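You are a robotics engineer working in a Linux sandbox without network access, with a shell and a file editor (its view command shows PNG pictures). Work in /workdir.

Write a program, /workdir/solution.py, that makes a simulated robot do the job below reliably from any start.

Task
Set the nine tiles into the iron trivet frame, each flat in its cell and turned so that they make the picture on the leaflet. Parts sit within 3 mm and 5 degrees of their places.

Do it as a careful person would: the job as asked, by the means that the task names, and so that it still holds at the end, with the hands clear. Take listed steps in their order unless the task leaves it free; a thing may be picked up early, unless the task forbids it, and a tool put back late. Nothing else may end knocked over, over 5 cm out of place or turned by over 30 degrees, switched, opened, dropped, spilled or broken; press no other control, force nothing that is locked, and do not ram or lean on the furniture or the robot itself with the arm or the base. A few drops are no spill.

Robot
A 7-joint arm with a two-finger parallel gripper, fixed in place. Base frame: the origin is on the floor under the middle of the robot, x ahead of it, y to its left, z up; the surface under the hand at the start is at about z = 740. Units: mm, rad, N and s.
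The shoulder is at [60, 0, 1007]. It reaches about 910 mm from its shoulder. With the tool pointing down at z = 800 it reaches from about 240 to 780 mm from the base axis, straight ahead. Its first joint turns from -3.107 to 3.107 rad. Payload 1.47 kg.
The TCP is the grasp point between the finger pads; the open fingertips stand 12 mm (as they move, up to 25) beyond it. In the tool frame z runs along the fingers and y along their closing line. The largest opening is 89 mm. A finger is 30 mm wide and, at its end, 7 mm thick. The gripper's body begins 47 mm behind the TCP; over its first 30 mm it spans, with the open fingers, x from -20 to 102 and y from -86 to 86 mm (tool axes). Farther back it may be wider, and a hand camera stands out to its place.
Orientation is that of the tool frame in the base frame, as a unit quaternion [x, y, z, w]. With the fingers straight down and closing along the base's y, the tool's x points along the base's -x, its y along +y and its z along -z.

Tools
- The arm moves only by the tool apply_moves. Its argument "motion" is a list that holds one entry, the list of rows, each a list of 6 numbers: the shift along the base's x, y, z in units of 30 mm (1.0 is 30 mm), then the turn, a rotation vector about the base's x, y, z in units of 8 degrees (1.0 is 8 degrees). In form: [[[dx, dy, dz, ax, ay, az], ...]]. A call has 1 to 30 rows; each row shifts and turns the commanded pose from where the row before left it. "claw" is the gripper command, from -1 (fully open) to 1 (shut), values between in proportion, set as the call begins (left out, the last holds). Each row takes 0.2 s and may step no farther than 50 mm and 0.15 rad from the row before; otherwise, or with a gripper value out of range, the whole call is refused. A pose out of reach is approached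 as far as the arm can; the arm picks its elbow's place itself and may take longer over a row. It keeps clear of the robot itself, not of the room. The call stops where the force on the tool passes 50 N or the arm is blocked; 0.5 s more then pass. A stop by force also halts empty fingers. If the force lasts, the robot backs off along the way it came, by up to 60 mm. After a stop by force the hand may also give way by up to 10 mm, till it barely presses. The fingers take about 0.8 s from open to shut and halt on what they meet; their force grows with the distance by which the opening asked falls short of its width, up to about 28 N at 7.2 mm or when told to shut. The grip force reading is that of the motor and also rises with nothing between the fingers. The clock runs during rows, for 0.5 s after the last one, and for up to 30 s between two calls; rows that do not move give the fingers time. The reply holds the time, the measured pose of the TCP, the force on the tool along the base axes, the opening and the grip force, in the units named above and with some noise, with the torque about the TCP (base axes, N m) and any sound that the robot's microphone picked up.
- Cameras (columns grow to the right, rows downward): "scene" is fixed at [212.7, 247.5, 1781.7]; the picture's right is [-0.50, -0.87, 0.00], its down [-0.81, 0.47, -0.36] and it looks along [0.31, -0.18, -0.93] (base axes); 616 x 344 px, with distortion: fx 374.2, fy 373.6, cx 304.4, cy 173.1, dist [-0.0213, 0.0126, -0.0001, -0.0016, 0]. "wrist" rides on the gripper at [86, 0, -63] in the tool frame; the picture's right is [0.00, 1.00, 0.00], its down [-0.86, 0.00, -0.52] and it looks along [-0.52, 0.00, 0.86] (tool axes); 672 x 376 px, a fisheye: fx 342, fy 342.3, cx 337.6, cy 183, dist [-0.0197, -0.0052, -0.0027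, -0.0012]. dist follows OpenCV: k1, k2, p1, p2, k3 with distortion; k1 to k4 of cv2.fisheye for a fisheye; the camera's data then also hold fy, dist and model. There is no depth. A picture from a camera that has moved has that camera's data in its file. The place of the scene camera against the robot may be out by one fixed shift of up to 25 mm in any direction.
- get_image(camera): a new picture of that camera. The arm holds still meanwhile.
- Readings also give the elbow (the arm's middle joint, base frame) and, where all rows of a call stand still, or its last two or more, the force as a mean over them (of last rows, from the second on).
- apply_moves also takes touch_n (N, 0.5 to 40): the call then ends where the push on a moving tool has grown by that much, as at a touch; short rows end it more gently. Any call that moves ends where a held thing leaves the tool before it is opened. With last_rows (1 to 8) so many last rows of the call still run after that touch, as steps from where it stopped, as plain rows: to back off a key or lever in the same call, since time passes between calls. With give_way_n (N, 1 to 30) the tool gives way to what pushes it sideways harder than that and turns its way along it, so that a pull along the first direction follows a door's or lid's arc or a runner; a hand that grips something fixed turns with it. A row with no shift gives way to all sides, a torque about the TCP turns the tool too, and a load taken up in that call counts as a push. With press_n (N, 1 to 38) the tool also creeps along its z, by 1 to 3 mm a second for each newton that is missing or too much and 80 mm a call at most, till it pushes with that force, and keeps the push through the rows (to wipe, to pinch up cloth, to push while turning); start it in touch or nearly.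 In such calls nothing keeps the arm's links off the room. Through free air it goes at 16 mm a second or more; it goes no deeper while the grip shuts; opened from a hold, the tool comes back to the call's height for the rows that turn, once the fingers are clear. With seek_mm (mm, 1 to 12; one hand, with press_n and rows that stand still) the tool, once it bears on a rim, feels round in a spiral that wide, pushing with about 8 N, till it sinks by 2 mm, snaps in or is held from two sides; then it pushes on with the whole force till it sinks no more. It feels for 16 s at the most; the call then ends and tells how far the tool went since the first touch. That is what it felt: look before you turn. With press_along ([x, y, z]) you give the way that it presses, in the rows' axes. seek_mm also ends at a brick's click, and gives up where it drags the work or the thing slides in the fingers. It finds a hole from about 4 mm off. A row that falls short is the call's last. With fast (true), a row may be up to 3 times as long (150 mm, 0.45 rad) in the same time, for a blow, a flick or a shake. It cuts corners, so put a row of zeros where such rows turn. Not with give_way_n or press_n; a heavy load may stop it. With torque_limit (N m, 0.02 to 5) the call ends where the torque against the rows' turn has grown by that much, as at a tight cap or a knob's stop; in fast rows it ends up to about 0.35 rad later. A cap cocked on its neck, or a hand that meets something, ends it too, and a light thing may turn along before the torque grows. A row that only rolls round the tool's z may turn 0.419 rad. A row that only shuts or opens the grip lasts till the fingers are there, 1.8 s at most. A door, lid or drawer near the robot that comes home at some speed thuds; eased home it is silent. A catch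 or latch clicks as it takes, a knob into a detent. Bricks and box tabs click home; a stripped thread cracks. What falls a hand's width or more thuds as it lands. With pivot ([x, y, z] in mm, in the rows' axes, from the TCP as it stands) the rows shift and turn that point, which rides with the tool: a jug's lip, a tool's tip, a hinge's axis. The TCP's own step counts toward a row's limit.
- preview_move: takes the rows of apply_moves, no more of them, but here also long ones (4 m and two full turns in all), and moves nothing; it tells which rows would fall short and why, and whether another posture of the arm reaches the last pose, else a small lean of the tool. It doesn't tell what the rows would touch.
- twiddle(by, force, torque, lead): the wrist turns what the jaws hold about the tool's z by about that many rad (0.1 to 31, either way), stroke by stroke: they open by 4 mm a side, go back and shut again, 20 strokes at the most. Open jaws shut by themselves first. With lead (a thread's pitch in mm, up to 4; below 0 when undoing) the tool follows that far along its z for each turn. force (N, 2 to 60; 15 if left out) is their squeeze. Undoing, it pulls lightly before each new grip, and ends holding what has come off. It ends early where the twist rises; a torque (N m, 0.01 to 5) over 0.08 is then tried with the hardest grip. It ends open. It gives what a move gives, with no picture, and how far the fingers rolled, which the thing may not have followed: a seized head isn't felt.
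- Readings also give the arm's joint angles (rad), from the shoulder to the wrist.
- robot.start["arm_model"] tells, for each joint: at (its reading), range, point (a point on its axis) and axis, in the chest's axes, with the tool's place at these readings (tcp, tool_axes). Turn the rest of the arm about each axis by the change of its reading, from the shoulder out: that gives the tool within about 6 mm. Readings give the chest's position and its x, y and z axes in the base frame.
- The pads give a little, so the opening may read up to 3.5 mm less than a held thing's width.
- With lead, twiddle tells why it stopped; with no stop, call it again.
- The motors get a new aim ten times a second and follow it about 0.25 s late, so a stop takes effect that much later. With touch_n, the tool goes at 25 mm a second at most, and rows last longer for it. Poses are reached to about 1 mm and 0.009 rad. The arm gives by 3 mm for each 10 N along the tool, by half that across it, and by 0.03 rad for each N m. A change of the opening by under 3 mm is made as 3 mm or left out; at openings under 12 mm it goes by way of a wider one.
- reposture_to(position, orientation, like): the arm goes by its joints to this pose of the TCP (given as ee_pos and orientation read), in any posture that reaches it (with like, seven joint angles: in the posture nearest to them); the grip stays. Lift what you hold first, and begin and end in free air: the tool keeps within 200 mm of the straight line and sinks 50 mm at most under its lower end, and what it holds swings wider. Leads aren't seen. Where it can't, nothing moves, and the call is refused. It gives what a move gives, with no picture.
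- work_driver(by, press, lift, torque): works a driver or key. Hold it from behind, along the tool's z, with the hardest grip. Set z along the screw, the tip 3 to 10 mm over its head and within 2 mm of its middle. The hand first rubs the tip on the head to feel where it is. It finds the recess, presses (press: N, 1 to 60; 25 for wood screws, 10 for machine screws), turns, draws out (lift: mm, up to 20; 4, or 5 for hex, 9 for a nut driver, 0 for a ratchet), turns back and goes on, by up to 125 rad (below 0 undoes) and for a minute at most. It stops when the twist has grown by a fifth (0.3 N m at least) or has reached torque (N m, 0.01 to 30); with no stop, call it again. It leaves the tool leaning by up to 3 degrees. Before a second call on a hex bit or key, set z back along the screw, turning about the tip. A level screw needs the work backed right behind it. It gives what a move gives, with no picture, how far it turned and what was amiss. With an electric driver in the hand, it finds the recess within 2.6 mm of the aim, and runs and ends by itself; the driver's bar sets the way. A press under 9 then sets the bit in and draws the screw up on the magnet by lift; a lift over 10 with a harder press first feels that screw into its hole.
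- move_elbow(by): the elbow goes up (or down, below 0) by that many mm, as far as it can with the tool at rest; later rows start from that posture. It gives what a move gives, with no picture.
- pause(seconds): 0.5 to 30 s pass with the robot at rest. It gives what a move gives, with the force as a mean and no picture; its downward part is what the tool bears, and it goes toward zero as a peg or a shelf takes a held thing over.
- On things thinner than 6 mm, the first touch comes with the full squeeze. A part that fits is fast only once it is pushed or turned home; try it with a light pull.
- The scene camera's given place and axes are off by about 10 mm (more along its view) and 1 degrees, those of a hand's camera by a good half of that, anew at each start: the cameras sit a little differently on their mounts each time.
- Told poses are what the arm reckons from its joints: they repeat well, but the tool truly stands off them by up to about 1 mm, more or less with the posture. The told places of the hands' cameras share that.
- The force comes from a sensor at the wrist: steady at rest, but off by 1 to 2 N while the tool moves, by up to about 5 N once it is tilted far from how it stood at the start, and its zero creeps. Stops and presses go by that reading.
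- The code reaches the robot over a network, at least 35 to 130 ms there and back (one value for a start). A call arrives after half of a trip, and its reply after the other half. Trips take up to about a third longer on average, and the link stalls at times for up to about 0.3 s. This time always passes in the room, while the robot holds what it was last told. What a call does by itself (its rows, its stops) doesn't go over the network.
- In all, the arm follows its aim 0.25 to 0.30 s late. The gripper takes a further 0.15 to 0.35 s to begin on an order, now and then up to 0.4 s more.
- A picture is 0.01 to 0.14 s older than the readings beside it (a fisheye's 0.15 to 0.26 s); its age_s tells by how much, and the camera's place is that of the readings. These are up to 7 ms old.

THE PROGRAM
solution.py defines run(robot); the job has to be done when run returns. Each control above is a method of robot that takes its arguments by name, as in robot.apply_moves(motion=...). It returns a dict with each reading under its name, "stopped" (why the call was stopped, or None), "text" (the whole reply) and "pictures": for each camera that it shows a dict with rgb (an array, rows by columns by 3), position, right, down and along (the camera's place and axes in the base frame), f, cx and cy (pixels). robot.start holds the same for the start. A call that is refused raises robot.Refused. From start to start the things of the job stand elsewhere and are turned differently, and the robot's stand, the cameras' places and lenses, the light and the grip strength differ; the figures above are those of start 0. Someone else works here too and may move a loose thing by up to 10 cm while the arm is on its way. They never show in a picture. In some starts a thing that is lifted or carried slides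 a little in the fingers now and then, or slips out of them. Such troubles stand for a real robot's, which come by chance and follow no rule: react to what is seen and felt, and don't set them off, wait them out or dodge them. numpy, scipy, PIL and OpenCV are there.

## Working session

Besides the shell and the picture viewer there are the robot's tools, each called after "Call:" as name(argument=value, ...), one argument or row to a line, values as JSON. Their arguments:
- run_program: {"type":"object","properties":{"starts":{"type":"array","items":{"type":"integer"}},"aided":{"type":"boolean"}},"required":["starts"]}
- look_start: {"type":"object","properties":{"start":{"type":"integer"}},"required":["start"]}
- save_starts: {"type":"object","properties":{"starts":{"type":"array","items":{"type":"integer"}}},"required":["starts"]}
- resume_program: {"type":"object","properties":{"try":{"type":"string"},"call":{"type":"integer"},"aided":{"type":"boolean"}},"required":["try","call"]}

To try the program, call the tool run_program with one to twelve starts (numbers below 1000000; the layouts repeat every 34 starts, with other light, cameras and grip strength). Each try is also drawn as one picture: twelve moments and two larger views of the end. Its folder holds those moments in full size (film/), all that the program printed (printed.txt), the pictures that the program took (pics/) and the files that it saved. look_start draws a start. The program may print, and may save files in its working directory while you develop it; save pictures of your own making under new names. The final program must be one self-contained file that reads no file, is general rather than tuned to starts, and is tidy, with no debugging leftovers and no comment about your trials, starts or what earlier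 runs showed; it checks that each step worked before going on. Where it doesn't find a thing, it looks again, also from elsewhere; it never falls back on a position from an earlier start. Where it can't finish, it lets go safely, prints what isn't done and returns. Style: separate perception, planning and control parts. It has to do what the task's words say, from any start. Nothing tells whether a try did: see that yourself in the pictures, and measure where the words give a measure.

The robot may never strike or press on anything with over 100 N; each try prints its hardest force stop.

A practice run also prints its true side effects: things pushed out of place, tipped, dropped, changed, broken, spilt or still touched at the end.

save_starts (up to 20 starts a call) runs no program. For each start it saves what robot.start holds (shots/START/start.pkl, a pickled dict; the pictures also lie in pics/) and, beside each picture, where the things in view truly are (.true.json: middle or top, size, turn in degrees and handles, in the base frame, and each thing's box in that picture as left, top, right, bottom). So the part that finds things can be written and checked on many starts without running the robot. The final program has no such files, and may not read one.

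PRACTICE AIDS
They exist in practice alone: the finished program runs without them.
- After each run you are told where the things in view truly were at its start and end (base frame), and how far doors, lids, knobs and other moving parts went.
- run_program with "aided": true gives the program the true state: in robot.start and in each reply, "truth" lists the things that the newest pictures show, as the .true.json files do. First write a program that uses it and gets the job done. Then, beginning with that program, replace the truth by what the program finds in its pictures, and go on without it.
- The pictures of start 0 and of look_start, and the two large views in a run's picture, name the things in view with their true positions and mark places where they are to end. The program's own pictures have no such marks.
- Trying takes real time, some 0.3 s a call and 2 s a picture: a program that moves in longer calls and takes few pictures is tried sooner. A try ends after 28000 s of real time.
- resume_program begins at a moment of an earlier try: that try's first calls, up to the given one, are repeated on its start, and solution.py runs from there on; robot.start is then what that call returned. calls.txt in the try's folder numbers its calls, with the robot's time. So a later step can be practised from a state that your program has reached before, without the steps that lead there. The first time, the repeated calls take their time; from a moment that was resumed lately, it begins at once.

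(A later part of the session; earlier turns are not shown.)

View /workdir/runs/021_start104/film.png

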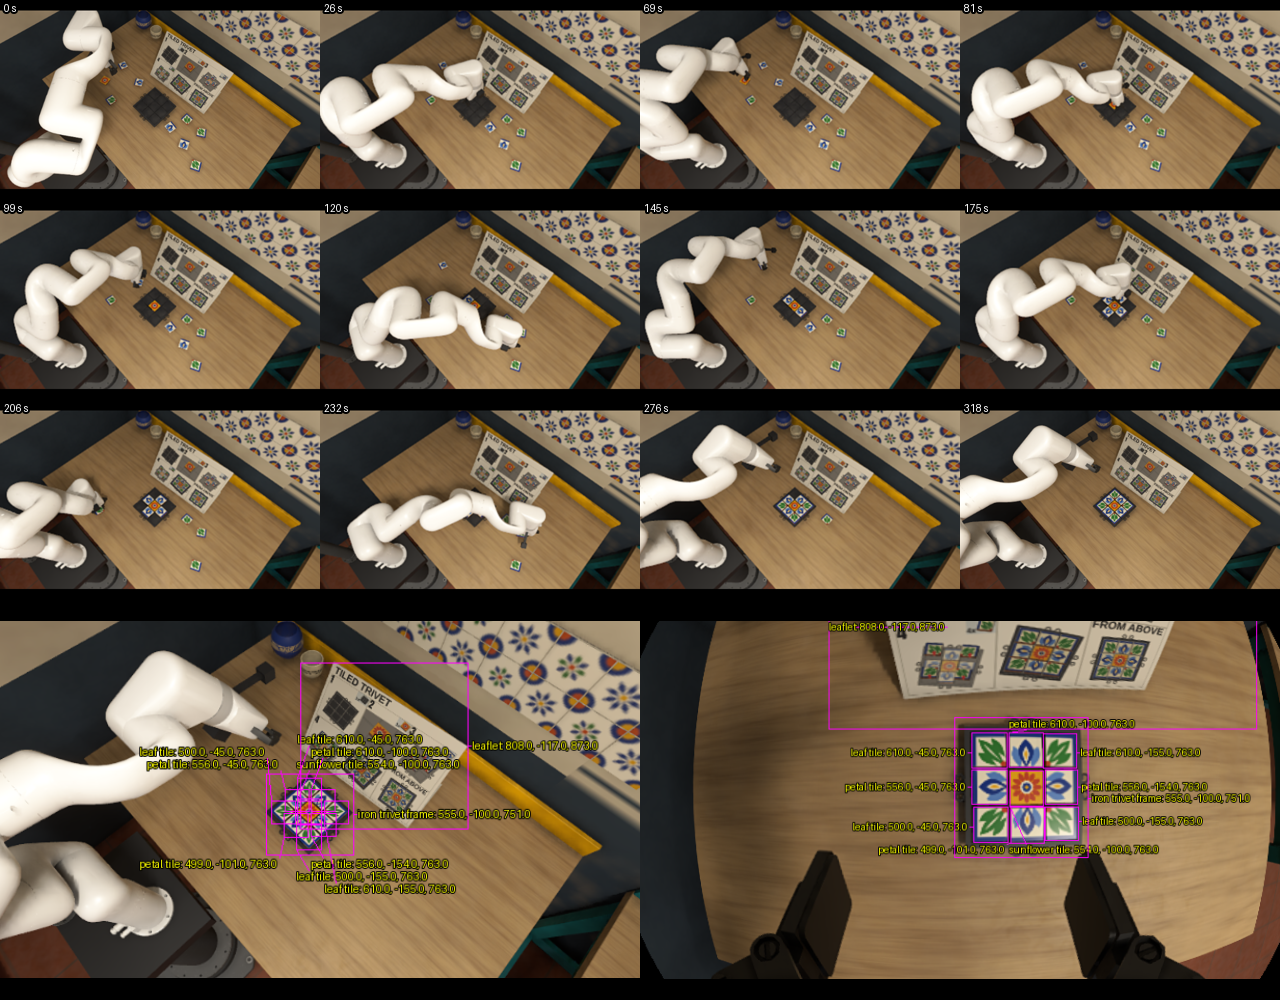

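Call:
run_program(
  starts=[116,122,123,124,126,127,129,130,131,133,134,135],
  aided=false,
)

```text
start 116: the program ran to its end; ended at 326 s after 146 calls; force stops 0; side effects: none; picture: runs/022_start116/film.png
truly, at the start (base frame, mm): sunflower tile middle [349.0, 186.0, 745.0], turned -145.0 degrees; petal tile middle [518.0, -133.0, 745.0], turned 25.0 degrees; petal tile middle [628.0, 290.0, 745.0], turned -39.0 degrees; petal tile middle [654.0, -73.0, 745.0], turned 82.0 degrees; petal tile middle [297.0, 273.0, 745.0], turned 63.0 degrees; leaf tile middle [481.0, 276.0, 745.0], turned -80.0 degrees; leaf tile middle [680.0, -270.0, 745.0], turned -17.0 degrees; leaf tile middle [353.0, 17.0, 745.0], turned 135.0 degrees; leaf tile middle [412.0, -150.0, 745.0], turned -27.0 degrees
truly, at the end (base frame, mm): sunflower tile middle [554.0, 101.0, 763.0], turned 180.0 degrees; petal tile middle [556.0, 44.0, 763.0], turned 180.0 degrees; petal tile middle [556.0, 156.0, 763.0], turned 0.0 degrees; petal tile middle [610.0, 100.0, 763.0], turned -90.0 degrees; petal tile middle [501.0, 101.0, 763.0], turned 90.0 degrees; leaf tile middle [610.0, 154.0, 763.0], turned -89.0 degrees; leaf tile middle [610.0, 45.0, 763.0], turned -179.0 degrees; leaf tile middle [499.0, 44.0, 763.0], turned 90.0 degrees; leaf tile middle [500.0, 155.0, 763.0], turned 1.0 degrees; iron trivet frame middle [555.0, 100.0, 751.0], turned -90.0 degrees; leaflet middle [838.0, 56.0, 873.0], turned -101.0 degrees
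All nine tiles lie in their cells.

start 122: the program ran to its end; ended at 333 s after 159 calls; force stops 0; side effects: none; picture: runs/022_start122/film.png
truly, at the start (base frame, mm): sunflower tile middle [442.0, 42.0, 745.0], turned 86.0 degrees; petal tile middle [387.0, 125.0, 745.0], turned 16.0 degrees; petal tile middle [691.0, 399.0, 745.0], turned 146.0 degrees; petal tile middle [626.0, -199.0, 745.0], turned -14.0 degrees; petal tile middle [485.0, 290.0, 745.0], turned -10.0 degrees; leaf tile middle [616.0, 272.0, 745.0], turned 63.0 degrees; leaf tile middle [386.0, -47.0, 745.0], turned 155.0 degrees; leaf tile middle [666.0, -83.0, 745.0], turned -84.0 degrees; leaf tile middle [463.0, -238.0, 745.0], turned 179.0 degrees; iron trivet frame middle [605.0, 100.0, 751.0], turned -90.0 degrees
truly, at the end (base frame, mm): sunflower tile middle [605.0, 99.0, 763.0], turned 90.0 degrees; petal tile middle [550.0, 99.0, 763.0], turned 90.0 degrees; petal tile middle [606.0, 44.0, 763.0], turned 180.0 degrees; petal tile middle [660.0, 99.0, 763.0], turned -90.0 degrees; petal tile middle [606.0, 155.0, 763.0], turned 0.0 degrees; leaf tile middle [550.0, 155.0, 763.0], turned -1.0 degrees; leaf tile middle [550.0, 45.0, 763.0], turned 90.0 degrees; leaf tile middle [660.0, 45.0, 763.0], turned 179.0 degrees; leaf tile middle [660.0, 155.0, 763.0], turned -89.0 degrees; iron trivet frame middle [605.0, 100.0, 751.0], turned -90.0 degrees
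Setback: the fingers met something on the way to a tile
Setback: a leaf tile isn't where it was
All nine tiles lie in their cells.

start 123: the program ran to its end; ended at 366 s after 164 calls; force stops 0; side effects: none; picture: runs/022_start123/film.png
truly, at the start (base frame, mm): sunflower tile middle [730.0, 249.0, 745.0], turned 148.0 degrees; petal tile middle [681.0, -359.0, 745.0], turned -127.0 degrees; petal tile middle [739.0, 361.0, 745.0], turned 80.0 degrees; petal tile middle [756.0, -190.0, 745.0], turned 3.0 degrees; petal tile middle [545.0, 358.0, 745.0], turned -136.0 degrees; leaf tile middle [587.0, 218.0, 745.0], turned -37.0 degrees; leaf tile middle [472.0, -254.0, 745.0], turned -27.0 degrees; leaf tile middle [475.0, 84.0, 745.0], turned -167.0 degrees; leaf tile middle [419.0, -55.0, 745.0], turned 93.0 degrees; iron trivet frame middle [655.0, 50.0, 751.0], turned -90.0 degrees
truly, at the end (base frame, mm): sunflower tile middle [655.0, 50.0, 763.0], turned -180.0 degrees; petal tile middle [656.0, -5.0, 763.0], turned -180.0 degrees; petal tile middle [710.0, 50.0, 763.0], turned -89.0 degrees; petal tile middle [600.0, 50.0, 763.0], turned 90.0 degrees; petal tile middle [656.0, 105.0, 763.0], turned 0.0 degrees; leaf tile middle [600.0, 105.0, 763.0], turned -1.0 degrees; leaf tile middle [709.0, 105.0, 763.0], turned -91.0 degrees; leaf tile middle [710.0, -5.0, 763.0], turned -179.0 degrees; leaf tile middle [600.0, -5.0, 763.0], turned 90.0 degrees; iron trivet frame middle [655.0, 50.0, 751.0], turned -90.0 degrees
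Setback: a leaf tile isn't where it was
All nine tiles lie in their cells.

start 124: the program ran to its end; ended at 356 s after 162 calls; force stops 0; side effects: none; picture: runs/022_start124/film.png
truly, at the start (base frame, mm): sunflower tile middle [752.0, 212.0, 745.0], turned 36.0 degrees; petal tile middle [482.0, -72.0, 745.0], turned 89.0 degrees; petal tile middle [471.0, 318.0, 745.0], turned 139.0 degrees; petal tile middle [552.0, -112.0, 745.0], turned 102.0 degrees; petal tile middle [567.0, 246.0, 745.0], turned 179.0 degrees; leaf tile middle [662.0, 418.0, 745.0], turned -1.0 degrees; leaf tile middle [705.0, -113.0, 745.0], turned -112.0 degrees; leaf tile middle [615.0, -286.0, 745.0], turned -40.0 degrees; leaf tile middle [653.0, -193.0, 745.0], turned -90.0 degrees
truly, at the end (base frame, mm): sunflower tile middle [655.0, 51.0, 763.0], turned 0.0 degrees; petal tile middle [600.0, 49.0, 763.0], turned 90.0 degrees; petal tile middle [655.0, 104.0, 763.0], turned 0.0 degrees; petal tile middle [656.0, -6.0, 763.0], turned -180.0 degrees; petal tile middle [710.0, 50.0, 763.0], turned -90.0 degrees; leaf tile middle [600.0, 105.0, 763.0], turned 1.0 degrees; leaf tile middle [710.0, -6.0, 763.0], turned 180.0 degrees; leaf tile middle [600.0, -5.0, 763.0], turned 91.0 degrees; leaf tile middle [710.0, 105.0, 763.0], turned -90.0 degrees; iron trivet frame middle [655.0, 50.0, 751.0], turned -90.0 degrees
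Setback: a sunflower tile isn't where it was
All nine tiles lie in their cells.

start 126: the program ran to its end; ended at 316 s after 140 calls; force stops 0; side effects: none; picture: runs/022_start126/film.png
truly, at the start (base frame, mm): sunflower tile middle [527.0, 205.0, 745.0], turned -171.0 degrees; petal tile middle [733.0, -164.0, 745.0], turned -97.0 degrees; petal tile middle [393.0, 35.0, 745.0], turned -79.0 degrees; petal tile middle [424.0, -187.0, 745.0], turned 70.0 degrees; petal tile middle [384.0, 242.0, 745.0], turned 83.0 degrees; leaf tile middle [648.0, -117.0, 745.0], turned 98.0 degrees; leaf tile middle [520.0, -166.0, 745.0], turned 83.0 degrees; leaf tile middle [428.0, -362.0, 745.0], turned 116.0 degrees; leaf tile middle [537.0, -252.0, 745.0], turned -54.0 degrees; iron trivet frame middle [605.0, 50.0, 751.0], turned -90.0 degrees
truly, at the end (base frame, mm): sunflower tile middle [604.0, 50.0, 763.0], turned 180.0 degrees; petal tile middle [660.0, 50.0, 763.0], turned -90.0 degrees; petal tile middle [606.0, 104.0, 763.0], turned 0.0 degrees; petal tile middle [606.0, -5.0, 763.0], turned 180.0 degrees; petal tile middle [550.0, 50.0, 763.0], turned 91.0 degrees; leaf tile middle [661.0, -5.0, 763.0], turned 180.0 degrees; leaf tile middle [550.0, -5.0, 763.0], turned 90.0 degrees; leaf tile middle [660.0, 104.0, 763.0], turned -90.0 degrees; leaf tile middle [550.0, 105.0, 763.0], turned 1.0 degrees; iron trivet frame middle [605.0, 50.0, 751.0], turned -90.0 degrees
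Setback: the fingers missed the tile
All nine tiles lie in their cells.

start 127: the program ran to its end; ended at 334 s after 151 calls; force stops 0; side effects: none; picture: runs/022_start127/film.png
truly, at the start (base frame, mm): sunflower tile middle [787.0, 402.0, 745.0], turned -38.0 degrees; petal tile middle [630.0, -230.0, 745.0], turned 14.0 degrees; petal tile middle [477.0, 139.0, 745.0], turned -166.0 degrees; petal tile middle [748.0, -211.0, 745.0], turned -108.0 degrees; petal tile middle [690.0, 221.0, 745.0], turned -92.0 degrees; leaf tile middle [652.0, 394.0, 745.0], turned -144.0 degrees; leaf tile middle [631.0, -319.0, 745.0], turned -137.0 degrees; leaf tile middle [534.0, -239.0, 745.0], turned 101.0 degrees; leaf tile middle [560.0, -137.0, 745.0], turned 134.0 degrees; iron trivet frame middle [655.0, 50.0, 751.0], turned -90.0 degrees
truly, at the end (base frame, mm): sunflower tile middle [655.0, 50.0, 763.0], turned -91.0 degrees; petal tile middle [656.0, 105.0, 763.0], turned 0.0 degrees; petal tile middle [655.0, -5.0, 763.0], turned -180.0 degrees; petal tile middle [600.0, 50.0, 763.0], turned 90.0 degrees; petal tile middle [711.0, 51.0, 763.0], turned -90.0 degrees; leaf tile middle [710.0, 105.0, 763.0], turned -90.0 degrees; leaf tile middle [600.0, 104.0, 763.0], turned 0.0 degrees; leaf tile middle [710.0, -6.0, 763.0], turned 180.0 degrees; leaf tile middle [601.0, -5.0, 763.0], turned 90.0 degrees; iron trivet frame middle [655.0, 50.0, 751.0], turned -90.0 degrees
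Setback: the fingers missed the tile
All nine tiles lie in their cells.

start 129: the program ran to its end; ended at 331 s after 150 calls; force stops 0; side effects: none; picture: runs/022_start129/film.png
truly, at the start (base frame, mm): sunflower tile middle [451.0, 178.0, 745.0], turned 16.0 degrees; petal tile middle [402.0, -59.0, 745.0], turned 45.0 degrees; petal tile middle [490.0, 52.0, 745.0], turned -52.0 degrees; petal tile middle [423.0, -277.0, 745.0], turned 102.0 degrees; petal tile middle [651.0, 373.0, 745.0], turned -17.0 degrees; leaf tile middle [829.0, 276.0, 745.0], turned 105.0 degrees; leaf tile middle [651.0, -216.0, 745.0], turned -72.0 degrees; leaf tile middle [456.0, -180.0, 745.0], turned 168.0 degrees; leaf tile middle [682.0, -307.0, 745.0], turned -180.0 degrees
truly, at the end (base frame, mm): sunflower tile middle [656.0, 49.0, 763.0], turned 0.0 degrees; petal tile middle [601.0, 50.0, 763.0], turned 90.0 degrees; petal tile middle [656.0, 105.0, 763.0], turned 0.0 degrees; petal tile middle [656.0, -5.0, 763.0], turned -180.0 degrees; petal tile middle [711.0, 50.0, 763.0], turned -90.0 degrees; leaf tile middle [601.0, 105.0, 763.0], turned 0.0 degrees; leaf tile middle [710.0, 105.0, 763.0], turned -90.0 degrees; leaf tile middle [601.0, -5.0, 763.0], turned 91.0 degrees; leaf tile middle [710.0, -5.0, 763.0], turned -180.0 degrees; iron trivet frame middle [655.0, 50.0, 751.0], turned -90.0 degrees
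Setback: a sunflower tile isn't where it was
All nine tiles lie in their cells.

start 130: the program ran to its end; ended at 326 s after 143 calls; force stops 0; side effects: none; picture: runs/022_start130/film.png
truly, at the start (base frame, mm): sunflower tile middle [580.0, 337.0, 745.0], turned 4.0 degrees; petal tile middle [443.0, -72.0, 745.0], turned -115.0 degrees; petal tile middle [727.0, 275.0, 745.0], turned 108.0 degrees; petal tile middle [529.0, -160.0, 745.0], turned 82.0 degrees; petal tile middle [425.0, 25.0, 745.0], turned 152.0 degrees; leaf tile middle [430.0, 264.0, 745.0], turned -110.0 degrees; leaf tile middle [388.0, 170.0, 745.0], turned 145.0 degrees; leaf tile middle [729.0, -70.0, 745.0], turned 68.0 degrees; leaf tile middle [536.0, -316.0, 745.0], turned -75.0 degrees; iron trivet frame middle [605.0, 100.0, 751.0], turned -90.0 degrees
truly, at the end (base frame, mm): sunflower tile middle [605.0, 100.0, 763.0], turned 0.0 degrees; petal tile middle [606.0, 44.0, 763.0], turned 180.0 degrees; petal tile middle [660.0, 100.0, 763.0], turned -89.0 degrees; petal tile middle [605.0, 155.0, 763.0], turned 0.0 degrees; petal tile middle [550.0, 100.0, 763.0], turned 90.0 degrees; leaf tile middle [550.0, 155.0, 763.0], turned 0.0 degrees; leaf tile middle [550.0, 45.0, 763.0], turned 90.0 degrees; leaf tile middle [660.0, 45.0, 763.0], turned 180.0 degrees; leaf tile middle [660.0, 155.0, 763.0], turned -91.0 degrees; iron trivet frame middle [605.0, 100.0, 751.0], turned -90.0 degrees
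All nine tiles lie in their cells.

start 131: the program ran to its end; ended at 380 s after 168 calls; force stops 0; side effects: none; picture: runs/022_start131/film.png
truly, at the start (base frame, mm): sunflower tile middle [722.0, 206.0, 745.0], turned -172.0 degrees; petal tile middle [720.0, -351.0, 745.0], turned -23.0 degrees; petal tile middle [674.0, 382.0, 745.0], turned 111.0 degrees; petal tile middle [774.0, -101.0, 745.0], turned 80.0 degrees; petal tile middle [535.0, 202.0, 745.0], turned 37.0 degrees; leaf tile middle [640.0, 264.0, 745.0], turned -115.0 degrees; leaf tile middle [538.0, -286.0, 745.0], turned 109.0 degrees; leaf tile middle [478.0, -34.0, 745.0], turned -91.0 degrees; leaf tile middle [724.0, -247.0, 745.0], turned -157.0 degrees
truly, at the end (base frame, mm): sunflower tile middle [706.0, 49.0, 763.0], turned 180.0 degrees; petal tile middle [760.0, 49.0, 763.0], turned -90.0 degrees; petal tile middle [650.0, 50.0, 763.0], turned 90.0 degrees; petal tile middle [706.0, -5.0, 763.0], turned 180.0 degrees; petal tile middle [706.0, 105.0, 763.0], turned 0.0 degrees; leaf tile middle [760.0, 105.0, 763.0], turned -90.0 degrees; leaf tile middle [650.0, -5.0, 763.0], turned 90.0 degrees; leaf tile middle [650.0, 105.0, 763.0], turned 1.0 degrees; leaf tile middle [760.0, -5.0, 763.0], turned -180.0 degrees; iron trivet frame middle [705.0, 50.0, 751.0], turned -90.0 degrees
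Setback: stopped in row 4: the held thing left the tool; the commanded pose is now the measured one
All nine tiles lie in their cells.

start 133: the program ran to its end; ended at 325 s after 142 calls; force stops 0; side effects: none; picture: runs/022_start133/film.png
truly, at the start (base frame, mm): sunflower tile middle [698.0, 227.0, 745.0], turned -129.0 degrees; petal tile middle [607.0, 218.0, 745.0], turned -110.0 degrees; petal tile middle [633.0, 320.0, 745.0], turned -117.0 degrees; petal tile middle [495.0, -263.0, 745.0], turned 44.0 degrees; petal tile middle [538.0, 319.0, 745.0], turned -99.0 degrees; leaf tile middle [665.0, 422.0, 745.0], turned 96.0 degrees; leaf tile middle [512.0, -108.0, 745.0], turned -150.0 degrees; leaf tile middle [671.0, -217.0, 745.0], turned -56.0 degrees; leaf tile middle [750.0, -116.0, 745.0], turned 126.0 degrees
truly, at the end (base frame, mm): sunflower tile middle [706.0, 49.0, 763.0], turned -90.0 degrees; petal tile middle [760.0, 50.0, 763.0], turned -90.0 degrees; petal tile middle [706.0, 106.0, 763.0], turned 0.0 degrees; petal tile middle [650.0, 50.0, 763.0], turned 90.0 degrees; petal tile middle [706.0, -5.0, 763.0], turned 180.0 degrees; leaf tile middle [649.0, 105.0, 763.0], turned 0.0 degrees; leaf tile middle [650.0, -5.0, 763.0], turned 90.0 degrees; leaf tile middle [760.0, 105.0, 763.0], turned -91.0 degrees; leaf tile middle [760.0, -5.0, 763.0], turned 179.0 degrees; iron trivet frame middle [705.0, 50.0, 751.0], turned -90.0 degrees
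All nine tiles lie in their cells.

start 134: the program ran to its end; ended at 319 s after 140 calls; force stops 0; side effects: none; picture: runs/022_start134/film.png
truly, at the start (base frame, mm): sunflower tile middle [770.0, 228.0, 745.0], turned -88.0 degrees; petal tile middle [644.0, 208.0, 745.0], turned -155.0 degrees; petal tile middle [430.0, 279.0, 745.0], turned 102.0 degrees; petal tile middle [464.0, -135.0, 745.0], turned -148.0 degrees; petal tile middle [483.0, 178.0, 745.0], turned 11.0 degrees; leaf tile middle [532.0, 360.0, 745.0], turned -49.0 degrees; leaf tile middle [490.0, 16.0, 745.0], turned 29.0 degrees; leaf tile middle [708.0, -191.0, 745.0], turned -67.0 degrees; leaf tile middle [591.0, -318.0, 745.0], turned -91.0 degrees; iron trivet frame middle [655.0, 50.0, 751.0], turned -90.0 degrees
truly, at the end (base frame, mm): sunflower tile middle [655.0, 50.0, 763.0], turned -89.0 degrees; petal tile middle [711.0, 50.0, 763.0], turned -90.0 degrees; petal tile middle [600.0, 51.0, 763.0], turned 90.0 degrees; petal tile middle [654.0, -5.0, 763.0], turned -180.0 degrees; petal tile middle [656.0, 105.0, 763.0], turned 0.0 degrees; leaf tile middle [600.0, 105.0, 763.0], turned 1.0 degrees; leaf tile middle [600.0, -5.0, 763.0], turned 90.0 degrees; leaf tile middle [710.0, -5.0, 763.0], turned 179.0 degrees; leaf tile middle [710.0, 105.0, 763.0], turned -90.0 degrees; iron trivet frame middle [655.0, 50.0, 751.0], turned -90.0 degrees
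All nine tiles lie in their cells.

start 135: the program ran to its end; ended at 392 s after 168 calls; force stops 0; side effects: none; picture: runs/022_start135/film.png
truly, at the start (base frame, mm): sunflower tile middle [563.0, 221.0, 745.0], turned 63.0 degrees; petal tile middle [779.0, -359.0, 745.0], turned 112.0 degrees; petal tile middle [416.0, -113.0, 745.0], turned -161.0 degrees; petal tile middle [389.0, -294.0, 745.0], turned 175.0 degrees; petal tile middle [706.0, 82.0, 745.0], turned -135.0 degrees; leaf tile middle [450.0, 24.0, 745.0], turned -8.0 degrees; leaf tile middle [673.0, -316.0, 745.0], turned -36.0 degrees; leaf tile middle [578.0, -433.0, 745.0], turned -65.0 degrees; leaf tile middle [541.0, -352.0, 745.0], turned 97.0 degrees; iron trivet frame middle [605.0, -100.0, 751.0], turned -90.0 degrees
truly, at the end (base frame, mm): sunflower tile middle [605.0, -100.0, 763.0], turned 90.0 degrees; petal tile middle [660.0, -101.0, 763.0], turned -90.0 degrees; petal tile middle [606.0, -155.0, 763.0], turned -180.0 degrees; petal tile middle [550.0, -100.0, 763.0], turned 89.0 degrees; petal tile middle [606.0, -45.0, 763.0], turned 0.0 degrees; leaf tile middle [550.0, -45.0, 763.0], turned 1.0 degrees; leaf tile middle [660.0, -155.0, 763.0], turned -179.0 degrees; leaf tile middle [660.0, -45.0, 763.0], turned -89.0 degrees; leaf tile middle [550.0, -155.0, 763.0], turned 90.0 degrees; iron trivet frame middle [605.0, -100.0, 751.0], turned -90.0 degrees
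Setback: the fingers met something on the way to a tile
Setback: a leaf tile isn't where it was
All nine tiles lie in their cells.
```

```bash
cd /workdir && ls runs/022_start122 runs/022_start122/pics | head -80; cat runs/022_start122/printed.txt; head -c 1500 runs/022_start122/calls.txt; cat dev/sheet.py
```

```text
runs/022_start122:
calls.txt
film
film.png
pics
printed.txt
solution.py

runs/022_start122/pics:
000_scene.json
000_scene.png
000_wrist.json
000_wrist.png
005_wrist.json
005_wrist.png
007_wrist.json
007_wrist.png
009_wrist.json
009_wrist.png
012_wrist.json
012_wrist.png
014_wrist.json
014_wrist.png
016_wrist.json
016_wrist.png
019_wrist.json
019_wrist.png
021_wrist.json
021_wrist.png
024_wrist.json
024_wrist.png
026_wrist.json
026_wrist.png
029_wrist.json
029_wrist.png
032_wrist.json
032_wrist.png
038_wrist.json
038_wrist.png
041_wrist.json
041_wrist.png
046_wrist.json
046_wrist.png
049_wrist.json
049_wrist.png
051_wrist.json
051_wrist.png
059_wrist.json
059_wrist.png
064_wrist.json
064_wrist.png
067_wrist.json
067_wrist.png
073_wrist.json
073_wrist.png
078_wrist.json
078_wrist.png
081_wrist.json
081_wrist.png
087_wrist.json
087_wrist.png
092_wrist.json
092_wrist.png
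094_wrist.json
094_wrist.png
099_wrist.json
099_wrist.png
106_wrist.json
106_wrist.png
112_wrist.json
112_wrist.png
117_wrist.json
117_wrist.png
119_wrist.json
119_wrist.png
125_wrist.json
125_wrist.png
130_wrist.json
130_wrist.png
132_wrist.json
Setback: the fingers met something on the way to a tile
Setback: a leaf tile isn't where it was
All nine tiles lie in their cells.
1 1.0 s apply_moves
2 4.4 s reposture_to
3 5.8 s apply_moves
4 5.9 s get_image
5 8.1 s apply_moves
6 8.2 s get_image
7 10.6 s apply_moves
8 10.6 s get_image
9 12.4 s apply_moves
10 12.5 s get_image
11 15.1 s apply_moves
12 15.1 s get_image
13 17.3 s apply_moves
14 17.4 s get_image
15 25.4 s apply_moves
16 25.4 s get_image
17 27.0 s apply_moves
18 27.1 s get_image
19 31.1 s apply_moves
20 31.1 s get_image
21 35.1 s apply_moves
22 35.2 s get_image
23 36.8 s apply_moves
24 36.8 s get_image
25 65.7 s apply_moves
26 65.7 s get_image
27 70.3 s apply_moves
28 72.2 s apply_moves
29 73.6 s apply_moves
30 76.2 s apply_moves
31 76.2 s get_image
32 78.1 s apply_moves
33 78.2 s get_image
34 82.8 s apply_moves
35 84.2 s apply_moves
36 86.1 s apply_moves
37 86.2 s get_image
38 90.5 s apply_moves
39 90.6 s get_image
40 93.4 s apply_moves
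41 93.4 s get_image
42 94.6 s apply_moves
43 98.8 s apply_moves
44 100.9 s apply_moves
45 102.4 s apply_moves
46 105.1 s apply_moves
47 105.2 s get_image
48 108.9 s apply_moves
49 110.3 s apply_moves
50 112.2 s apply_moves
51 112.3 s get_image
52 118.6 s apply_moves
53 118.7 s get_image
54 123.2 s apply_moves
55 125.3 s apply_moves
56 126.6 s apply_moves
57 130.0 s apply_moves
58 130.1 s get_image
59 133.8 s apply_moves
60 135.1 s apply_moves
61 137.1 s apply_moves
62 137.2 s get_image
63 141.0 s apply_moves
64 141.1 s get_image
65 145.4 s apply_moves
66 147.3 s apply_moves
67 148.7 s apply_moves
68 152.5 s apply_moves
69 152.5 s get_image
70 156.2 s apply_mimport sys,pickle,numpy as np,cv2
L=pickle.load(open(sys.argv[1]+'/log.pkl','rb'))
idx=[int(x) for x in sys.argv[2].split(',')]; nc=int(sys.argv[3]); sc=float(sys.argv[4]) if len(sys.argv)>4 else 1
ims=[]
for i in idx:
    im=np.zeros((376,672,3),np.uint8); r=L[i]['pic']['rgb'][...,::-1]; im[:r.shape[0],:r.shape[1]]=r
    im=cv2.resize(im,None,fx=sc,fy=sc,interpolation=cv2.INTER_CUBIC)
    cv2.putText(im,str(i),(5,20),0,.7,(0,255,255),2); ims.append(im)
while len(ims)%nc: ims.append(ims[0]*0)
cv2.imwrite('/workdir/dev/a.png',np.vstack([np.hstack(ims[i:i+nc]) for i in range(0,len(ims),nc)]))
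```

```bash
cd /workdir && python - <<'E'
import re
for run in ('022_start122','022_start135'):
    rows=[l.split() for l in open(f'runs/{run}/calls.txt')]
    s=''.join({'apply_moves':'m','get_image':'P','reposture_to':'R'}[r[3]] for r in rows)
    print(run)
    print(' '.join(f"{r[0]}{c}" for r,c in zip(rows,s)))
E
ls runs/022_start135/pics/*.png | xargs -n1 basename | tr '\n' ' '; echo; ls runs/022_start122/pics/*.png | xargs -n1 basename | tr '\n' ' '; cat runs/022_start122/pics/092_wrist.json
```

```text
022_start122
1m 2R 3m 4P 5m 6P 7m 8P 9m 10P 11m 12P 13m 14P 15m 16P 17m 18P 19m 20P 21m 22P 23m 24P 25m 26P 27m 28m 29m 30m 31P 32m 33P 34m 35m 36m 37P 38m 39P 40m 41P 42m 43m 44m 45m 46m 47P 48m 49m 50m 51P 52m 53P 54m 55m 56m 57m 58P 59m 60m 61m 62P 63m 64P 65m 66m 67m 68m 69P 70m 71m 72m 73P 74m 75P 76m 77m 78m 79P 80m 81m 82m 83m 84m 85P 86m 87m 88m 89m 90P 91m 92m 93m 94P 95m 96P 97m 98m 99m 100m 101P 102m 103m 104m 105P 106m 107P 108m 109m 110m 111m 112P 113m 114m 115m 116P 117m 118P 119m 120m 121m 122m 123P 124m 125m 126m 127P 128m 129P 130m 131m 132m 133m 134P 135m 136P 137m 138P 139m 140m 141m 142P 143m 144P 145m 146m 147m 148m 149P 150m 151m 152m 153P 154m 155P 156m 157P 158m 159m
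022_start135
1m 2R 3m 4P 5m 6P 7m 8P 9m 10P 11m 12P 13m 14P 15m 16P 17m 18P 19m 20P 21m 22P 23m 24P 25m 26P 27m 28P 29m 30m 31m 32m 33m 34P 35m 36m 37m 38P 39m 40P 41m 42m 43m 44m 45P 46m 47m 48m 49P 50m 51m 52P 53m 54m 55m 56m 57m 58P 59m 60m 61m 62P 63m 64P 65m 66m 67m 68m 69P 70m 71m 72m 73P 74m 75P 76m 77m 78m 79P 80m 81m 82m 83m 84m 85P 86m 87m 88m 89m 90m 91P 92m 93m 94m 95P 96m 97P 98m 99P 100m 101m 102m 103m 104m 105P 106m 107P 108m 109P 110m 111m 112m 113P 114m 115P 116m 117P 118m 119m 120m 121m 122m 123P 124m 125m 126m 127P 128m 129P 130m 131m 132m 133m 134P 135m 136m 137m 138P 139m 140R 141m 142P 143m 144m 145m 146m 147P 148m 149m 150m 151P 152m 153P 154m 155m 156m 157m 158P 159m 160m 161m 162P 163m 164P 165m 166P 167m 168m
000_scene.png 000_wrist.png 005_wrist.png 007_wrist.png 010_wrist.png 012_wrist.png 014_wrist.png 017_wrist.png 020_wrist.png 022_wrist.png 025_wrist.png 027_wrist.png 030_wrist.png 033_wrist.png 035_wrist.png 043_wrist.png 048_wrist.png 051_wrist.png 057_wrist.png 062_wrist.png 066_wrist.png 074_wrist.png 079_wrist.png 082_wrist.png 088_wrist.png 093_wrist.png 095_wrist.png 100_wrist.png 107_wrist.png 115_wrist.png 119_wrist.png 121_wrist.png 124_wrist.png 130_wrist.png 133_wrist.png 135_wrist.png 139_wrist.png 142_wrist.png 144_wrist.png 151_wrist.png 155_wrist.png 157_wrist.png 163_wrist.png 167_wrist.png 172_wrist.png 178_wrist.png 182_wrist.png 184_wrist.png 190_wrist.png 194_wrist.png 196_wrist.png 199_wrist.png 
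000_scene.png 000_wrist.png 005_wrist.png 007_wrist.png 009_wrist.png 012_wrist.png 014_wrist.png 016_wrist.png 019_wrist.png 021_wrist.png 024_wrist.png 026_wrist.png 029_wrist.png 032_wrist.png 038_wrist.png 041_wrist.png 046_wrist.png 049_wrist.png 051_wrist.png 059_wrist.png 064_wrist.png 067_wrist.png 073_wrist.png 078_wrist.png 081_wrist.png 087_wrist.png 092_wrist.png 094_wrist.png 099_wrist.png 106_wrist.png 112_wrist.png 117_wrist.png 119_wrist.png 125_wrist.png 130_wrist.png 132_wrist.png 138_wrist.png 142_wrist.png 145_wrist.png 150_wrist.png 155_wrist.png 157_wrist.png 163_wrist.png 165_wrist.png 167_wrist.png 171_wrist.png 174_wrist.png 179_wrist.png 184_wrist.png 186_wrist.png 188_wrist.png {"position": [749.5, 100.6, 895.4], "right": [0.0026, -1.0, 0.0022], "down": [-0.8546, -0.0009, 0.5193], "along": [-0.5193, -0.0033, -0.8546], "f": 342.0, "cx": 337.6, "cy": 183.0, "fy": 342.3, "dist": [-0.0197, -0.0052, -0.0027, -0.0012], "model": "fisheye", "age_s": 0.176}
```

```bash
cd /workdir && python - <<'E'
import cv2,glob,numpy as np,os
def sheet(run,lo,hi,out,nc=4):
    fs=[f for f in sorted(glob.glob(f'runs/{run}/pics/*_wrist.png')) if lo<=int(os.path.basename(f)[:3])<=hi]
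    ims=[]
    for f in fs:
        im=cv2.resize(cv2.imread(f),(448,251),interpolation=cv2.INTER_AREA)
        cv2.putText(im,os.path.basename(f)[:3],(5,20),0,.7,(0,255,255),2); ims.append(im)
    while len(ims)%nc: ims.append(ims[0]*0)
    cv2.imwrite(out,np.vstack([np.hstack(ims[i:i+nc]) for i in range(0,len(ims),nc)]))
sheet('022_start122',32,119,'dev/a.png')
sheet('022_start135',35,124,'dev/b.png')
E
```

```text
(no output)
```

View /workdir/dev/a.png

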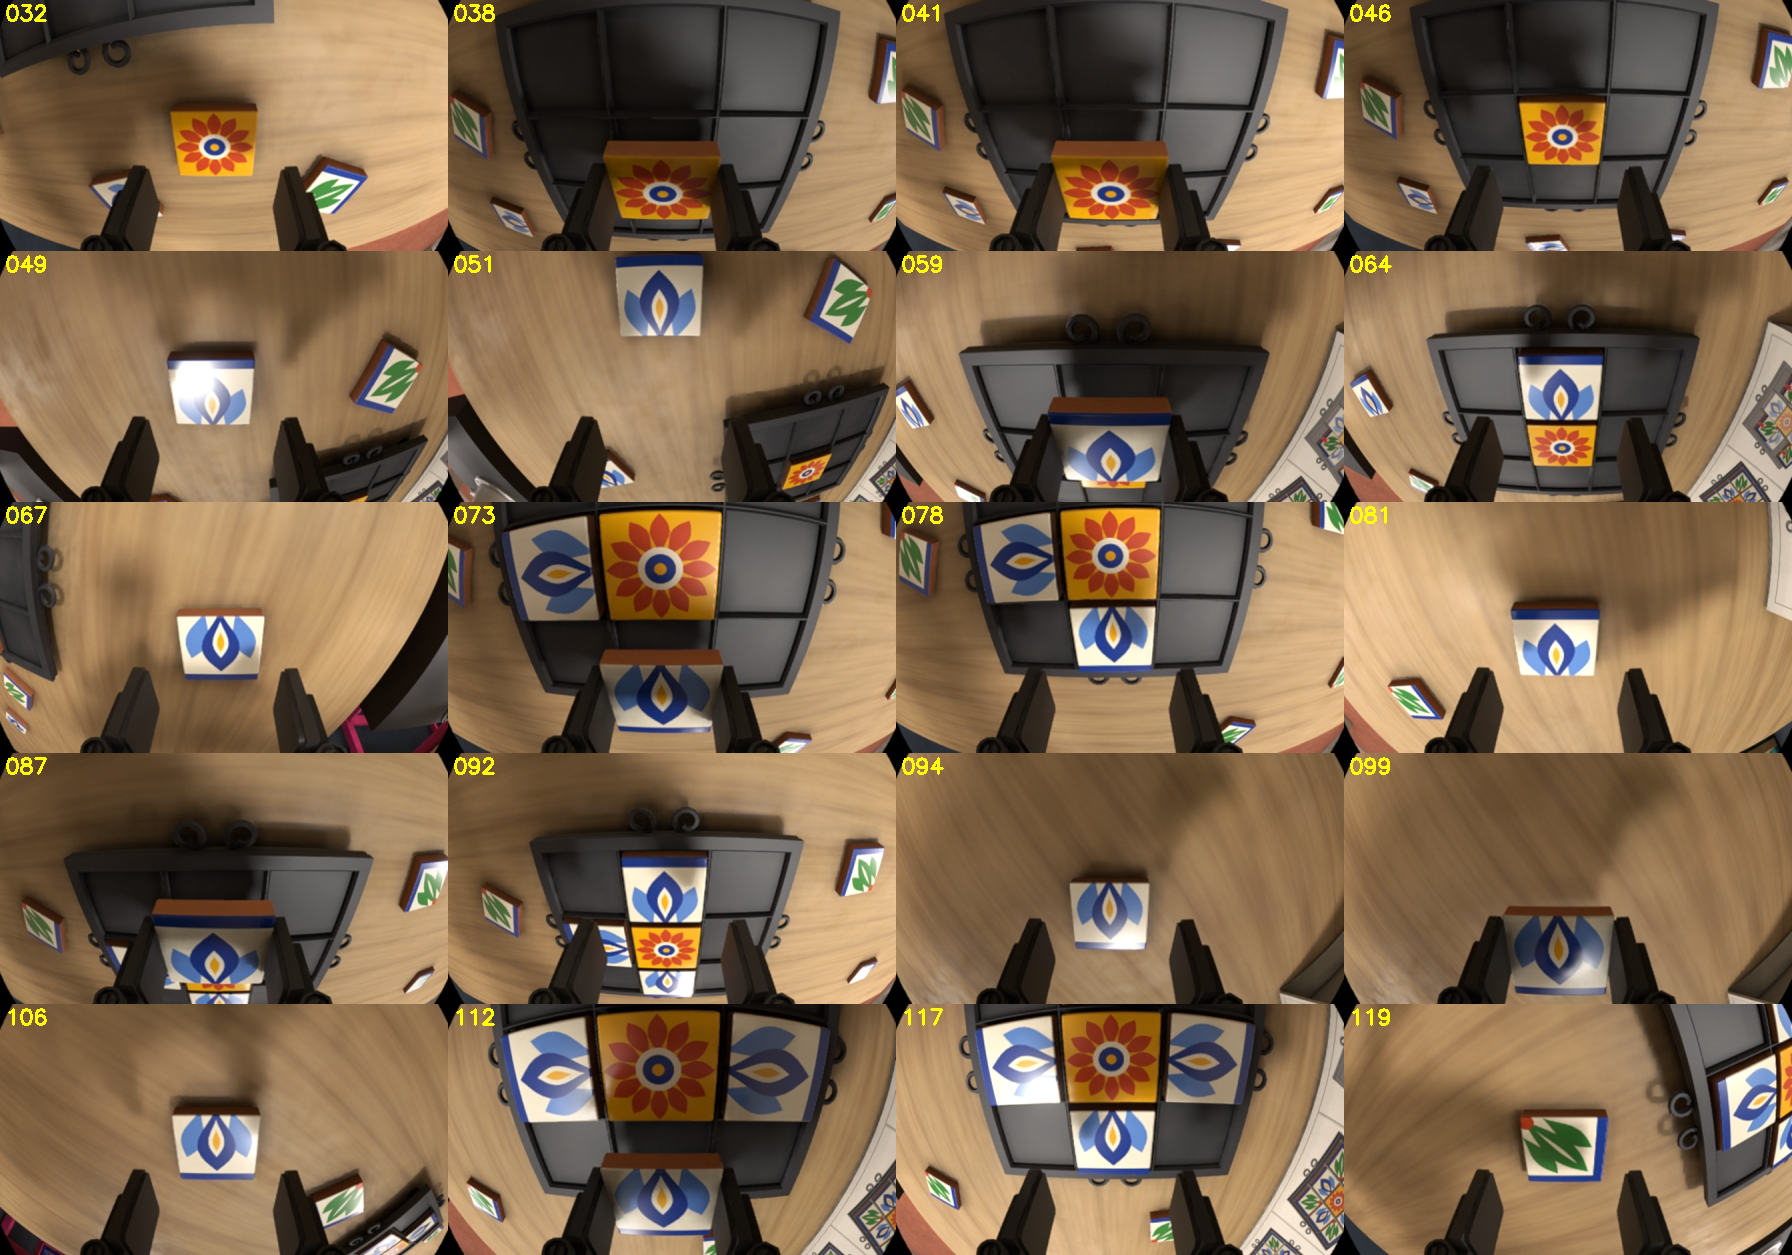

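View /workdir/dev/b.png

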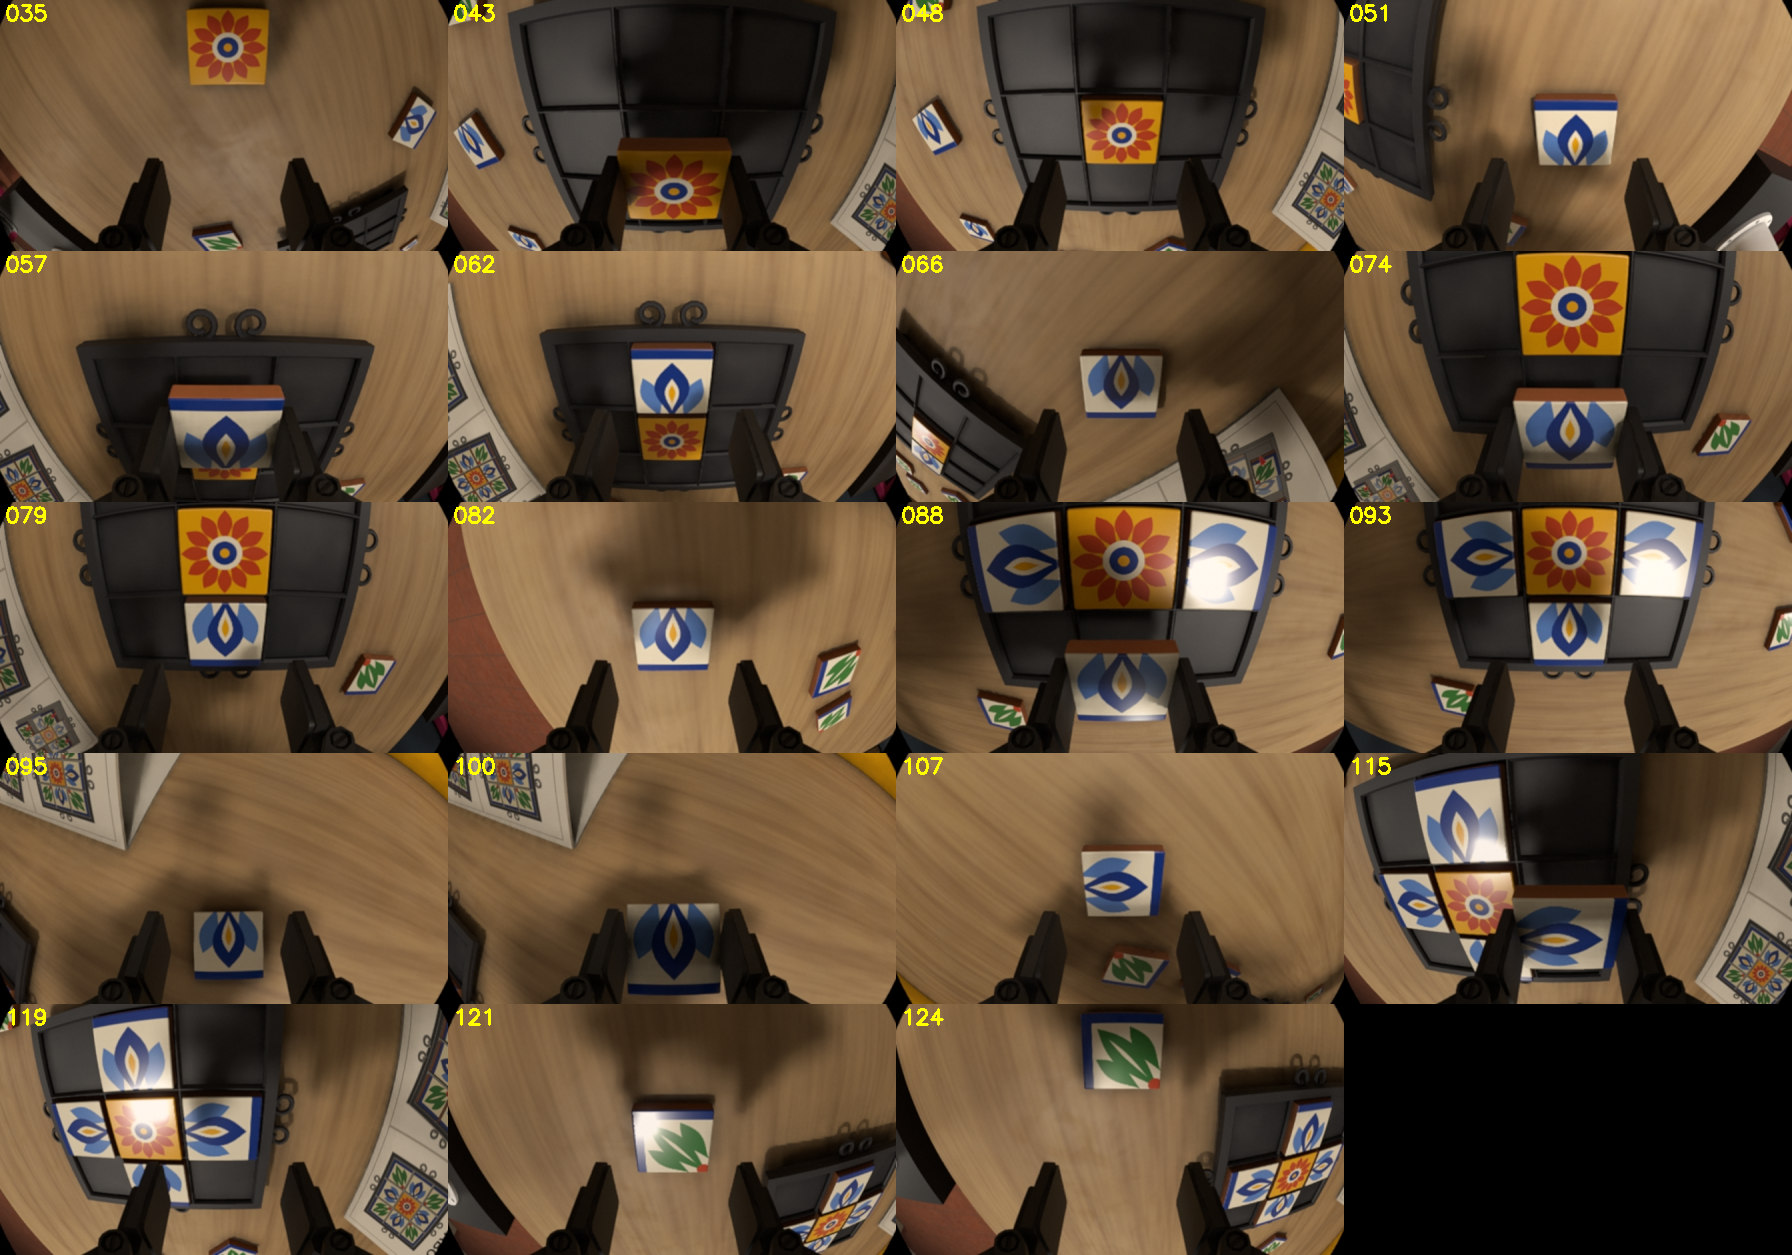

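```bash
cd /workdir && python - <<'E'
import cv2,glob,numpy as np,os
def sheet(run,lo,hi,out,nc=4):
    fs=[f for f in sorted(glob.glob(f'runs/{run}/pics/*_wrist.png')) if lo<=int(os.path.basename(f)[:3])<=hi]
    ims=[]
    for f in fs:
        im=cv2.resize(cv2.imread(f),(448,251),interpolation=cv2.INTER_AREA)
        cv2.putText(im,os.path.basename(f)[:3],(5,20),0,.7,(0,255,255),2); ims.append(im)
    while len(ims)%nc: ims.append(ims[0]*0)
    cv2.imwrite(out,np.vstack([np.hstack(ims[i:i+nc]) for i in range(0,len(ims),nc)]))
sheet('022_start122',145,188,'dev/a.png')
sheet('022_start135',130,196,'dev/b.png')
E
```

```text
(no output)
```

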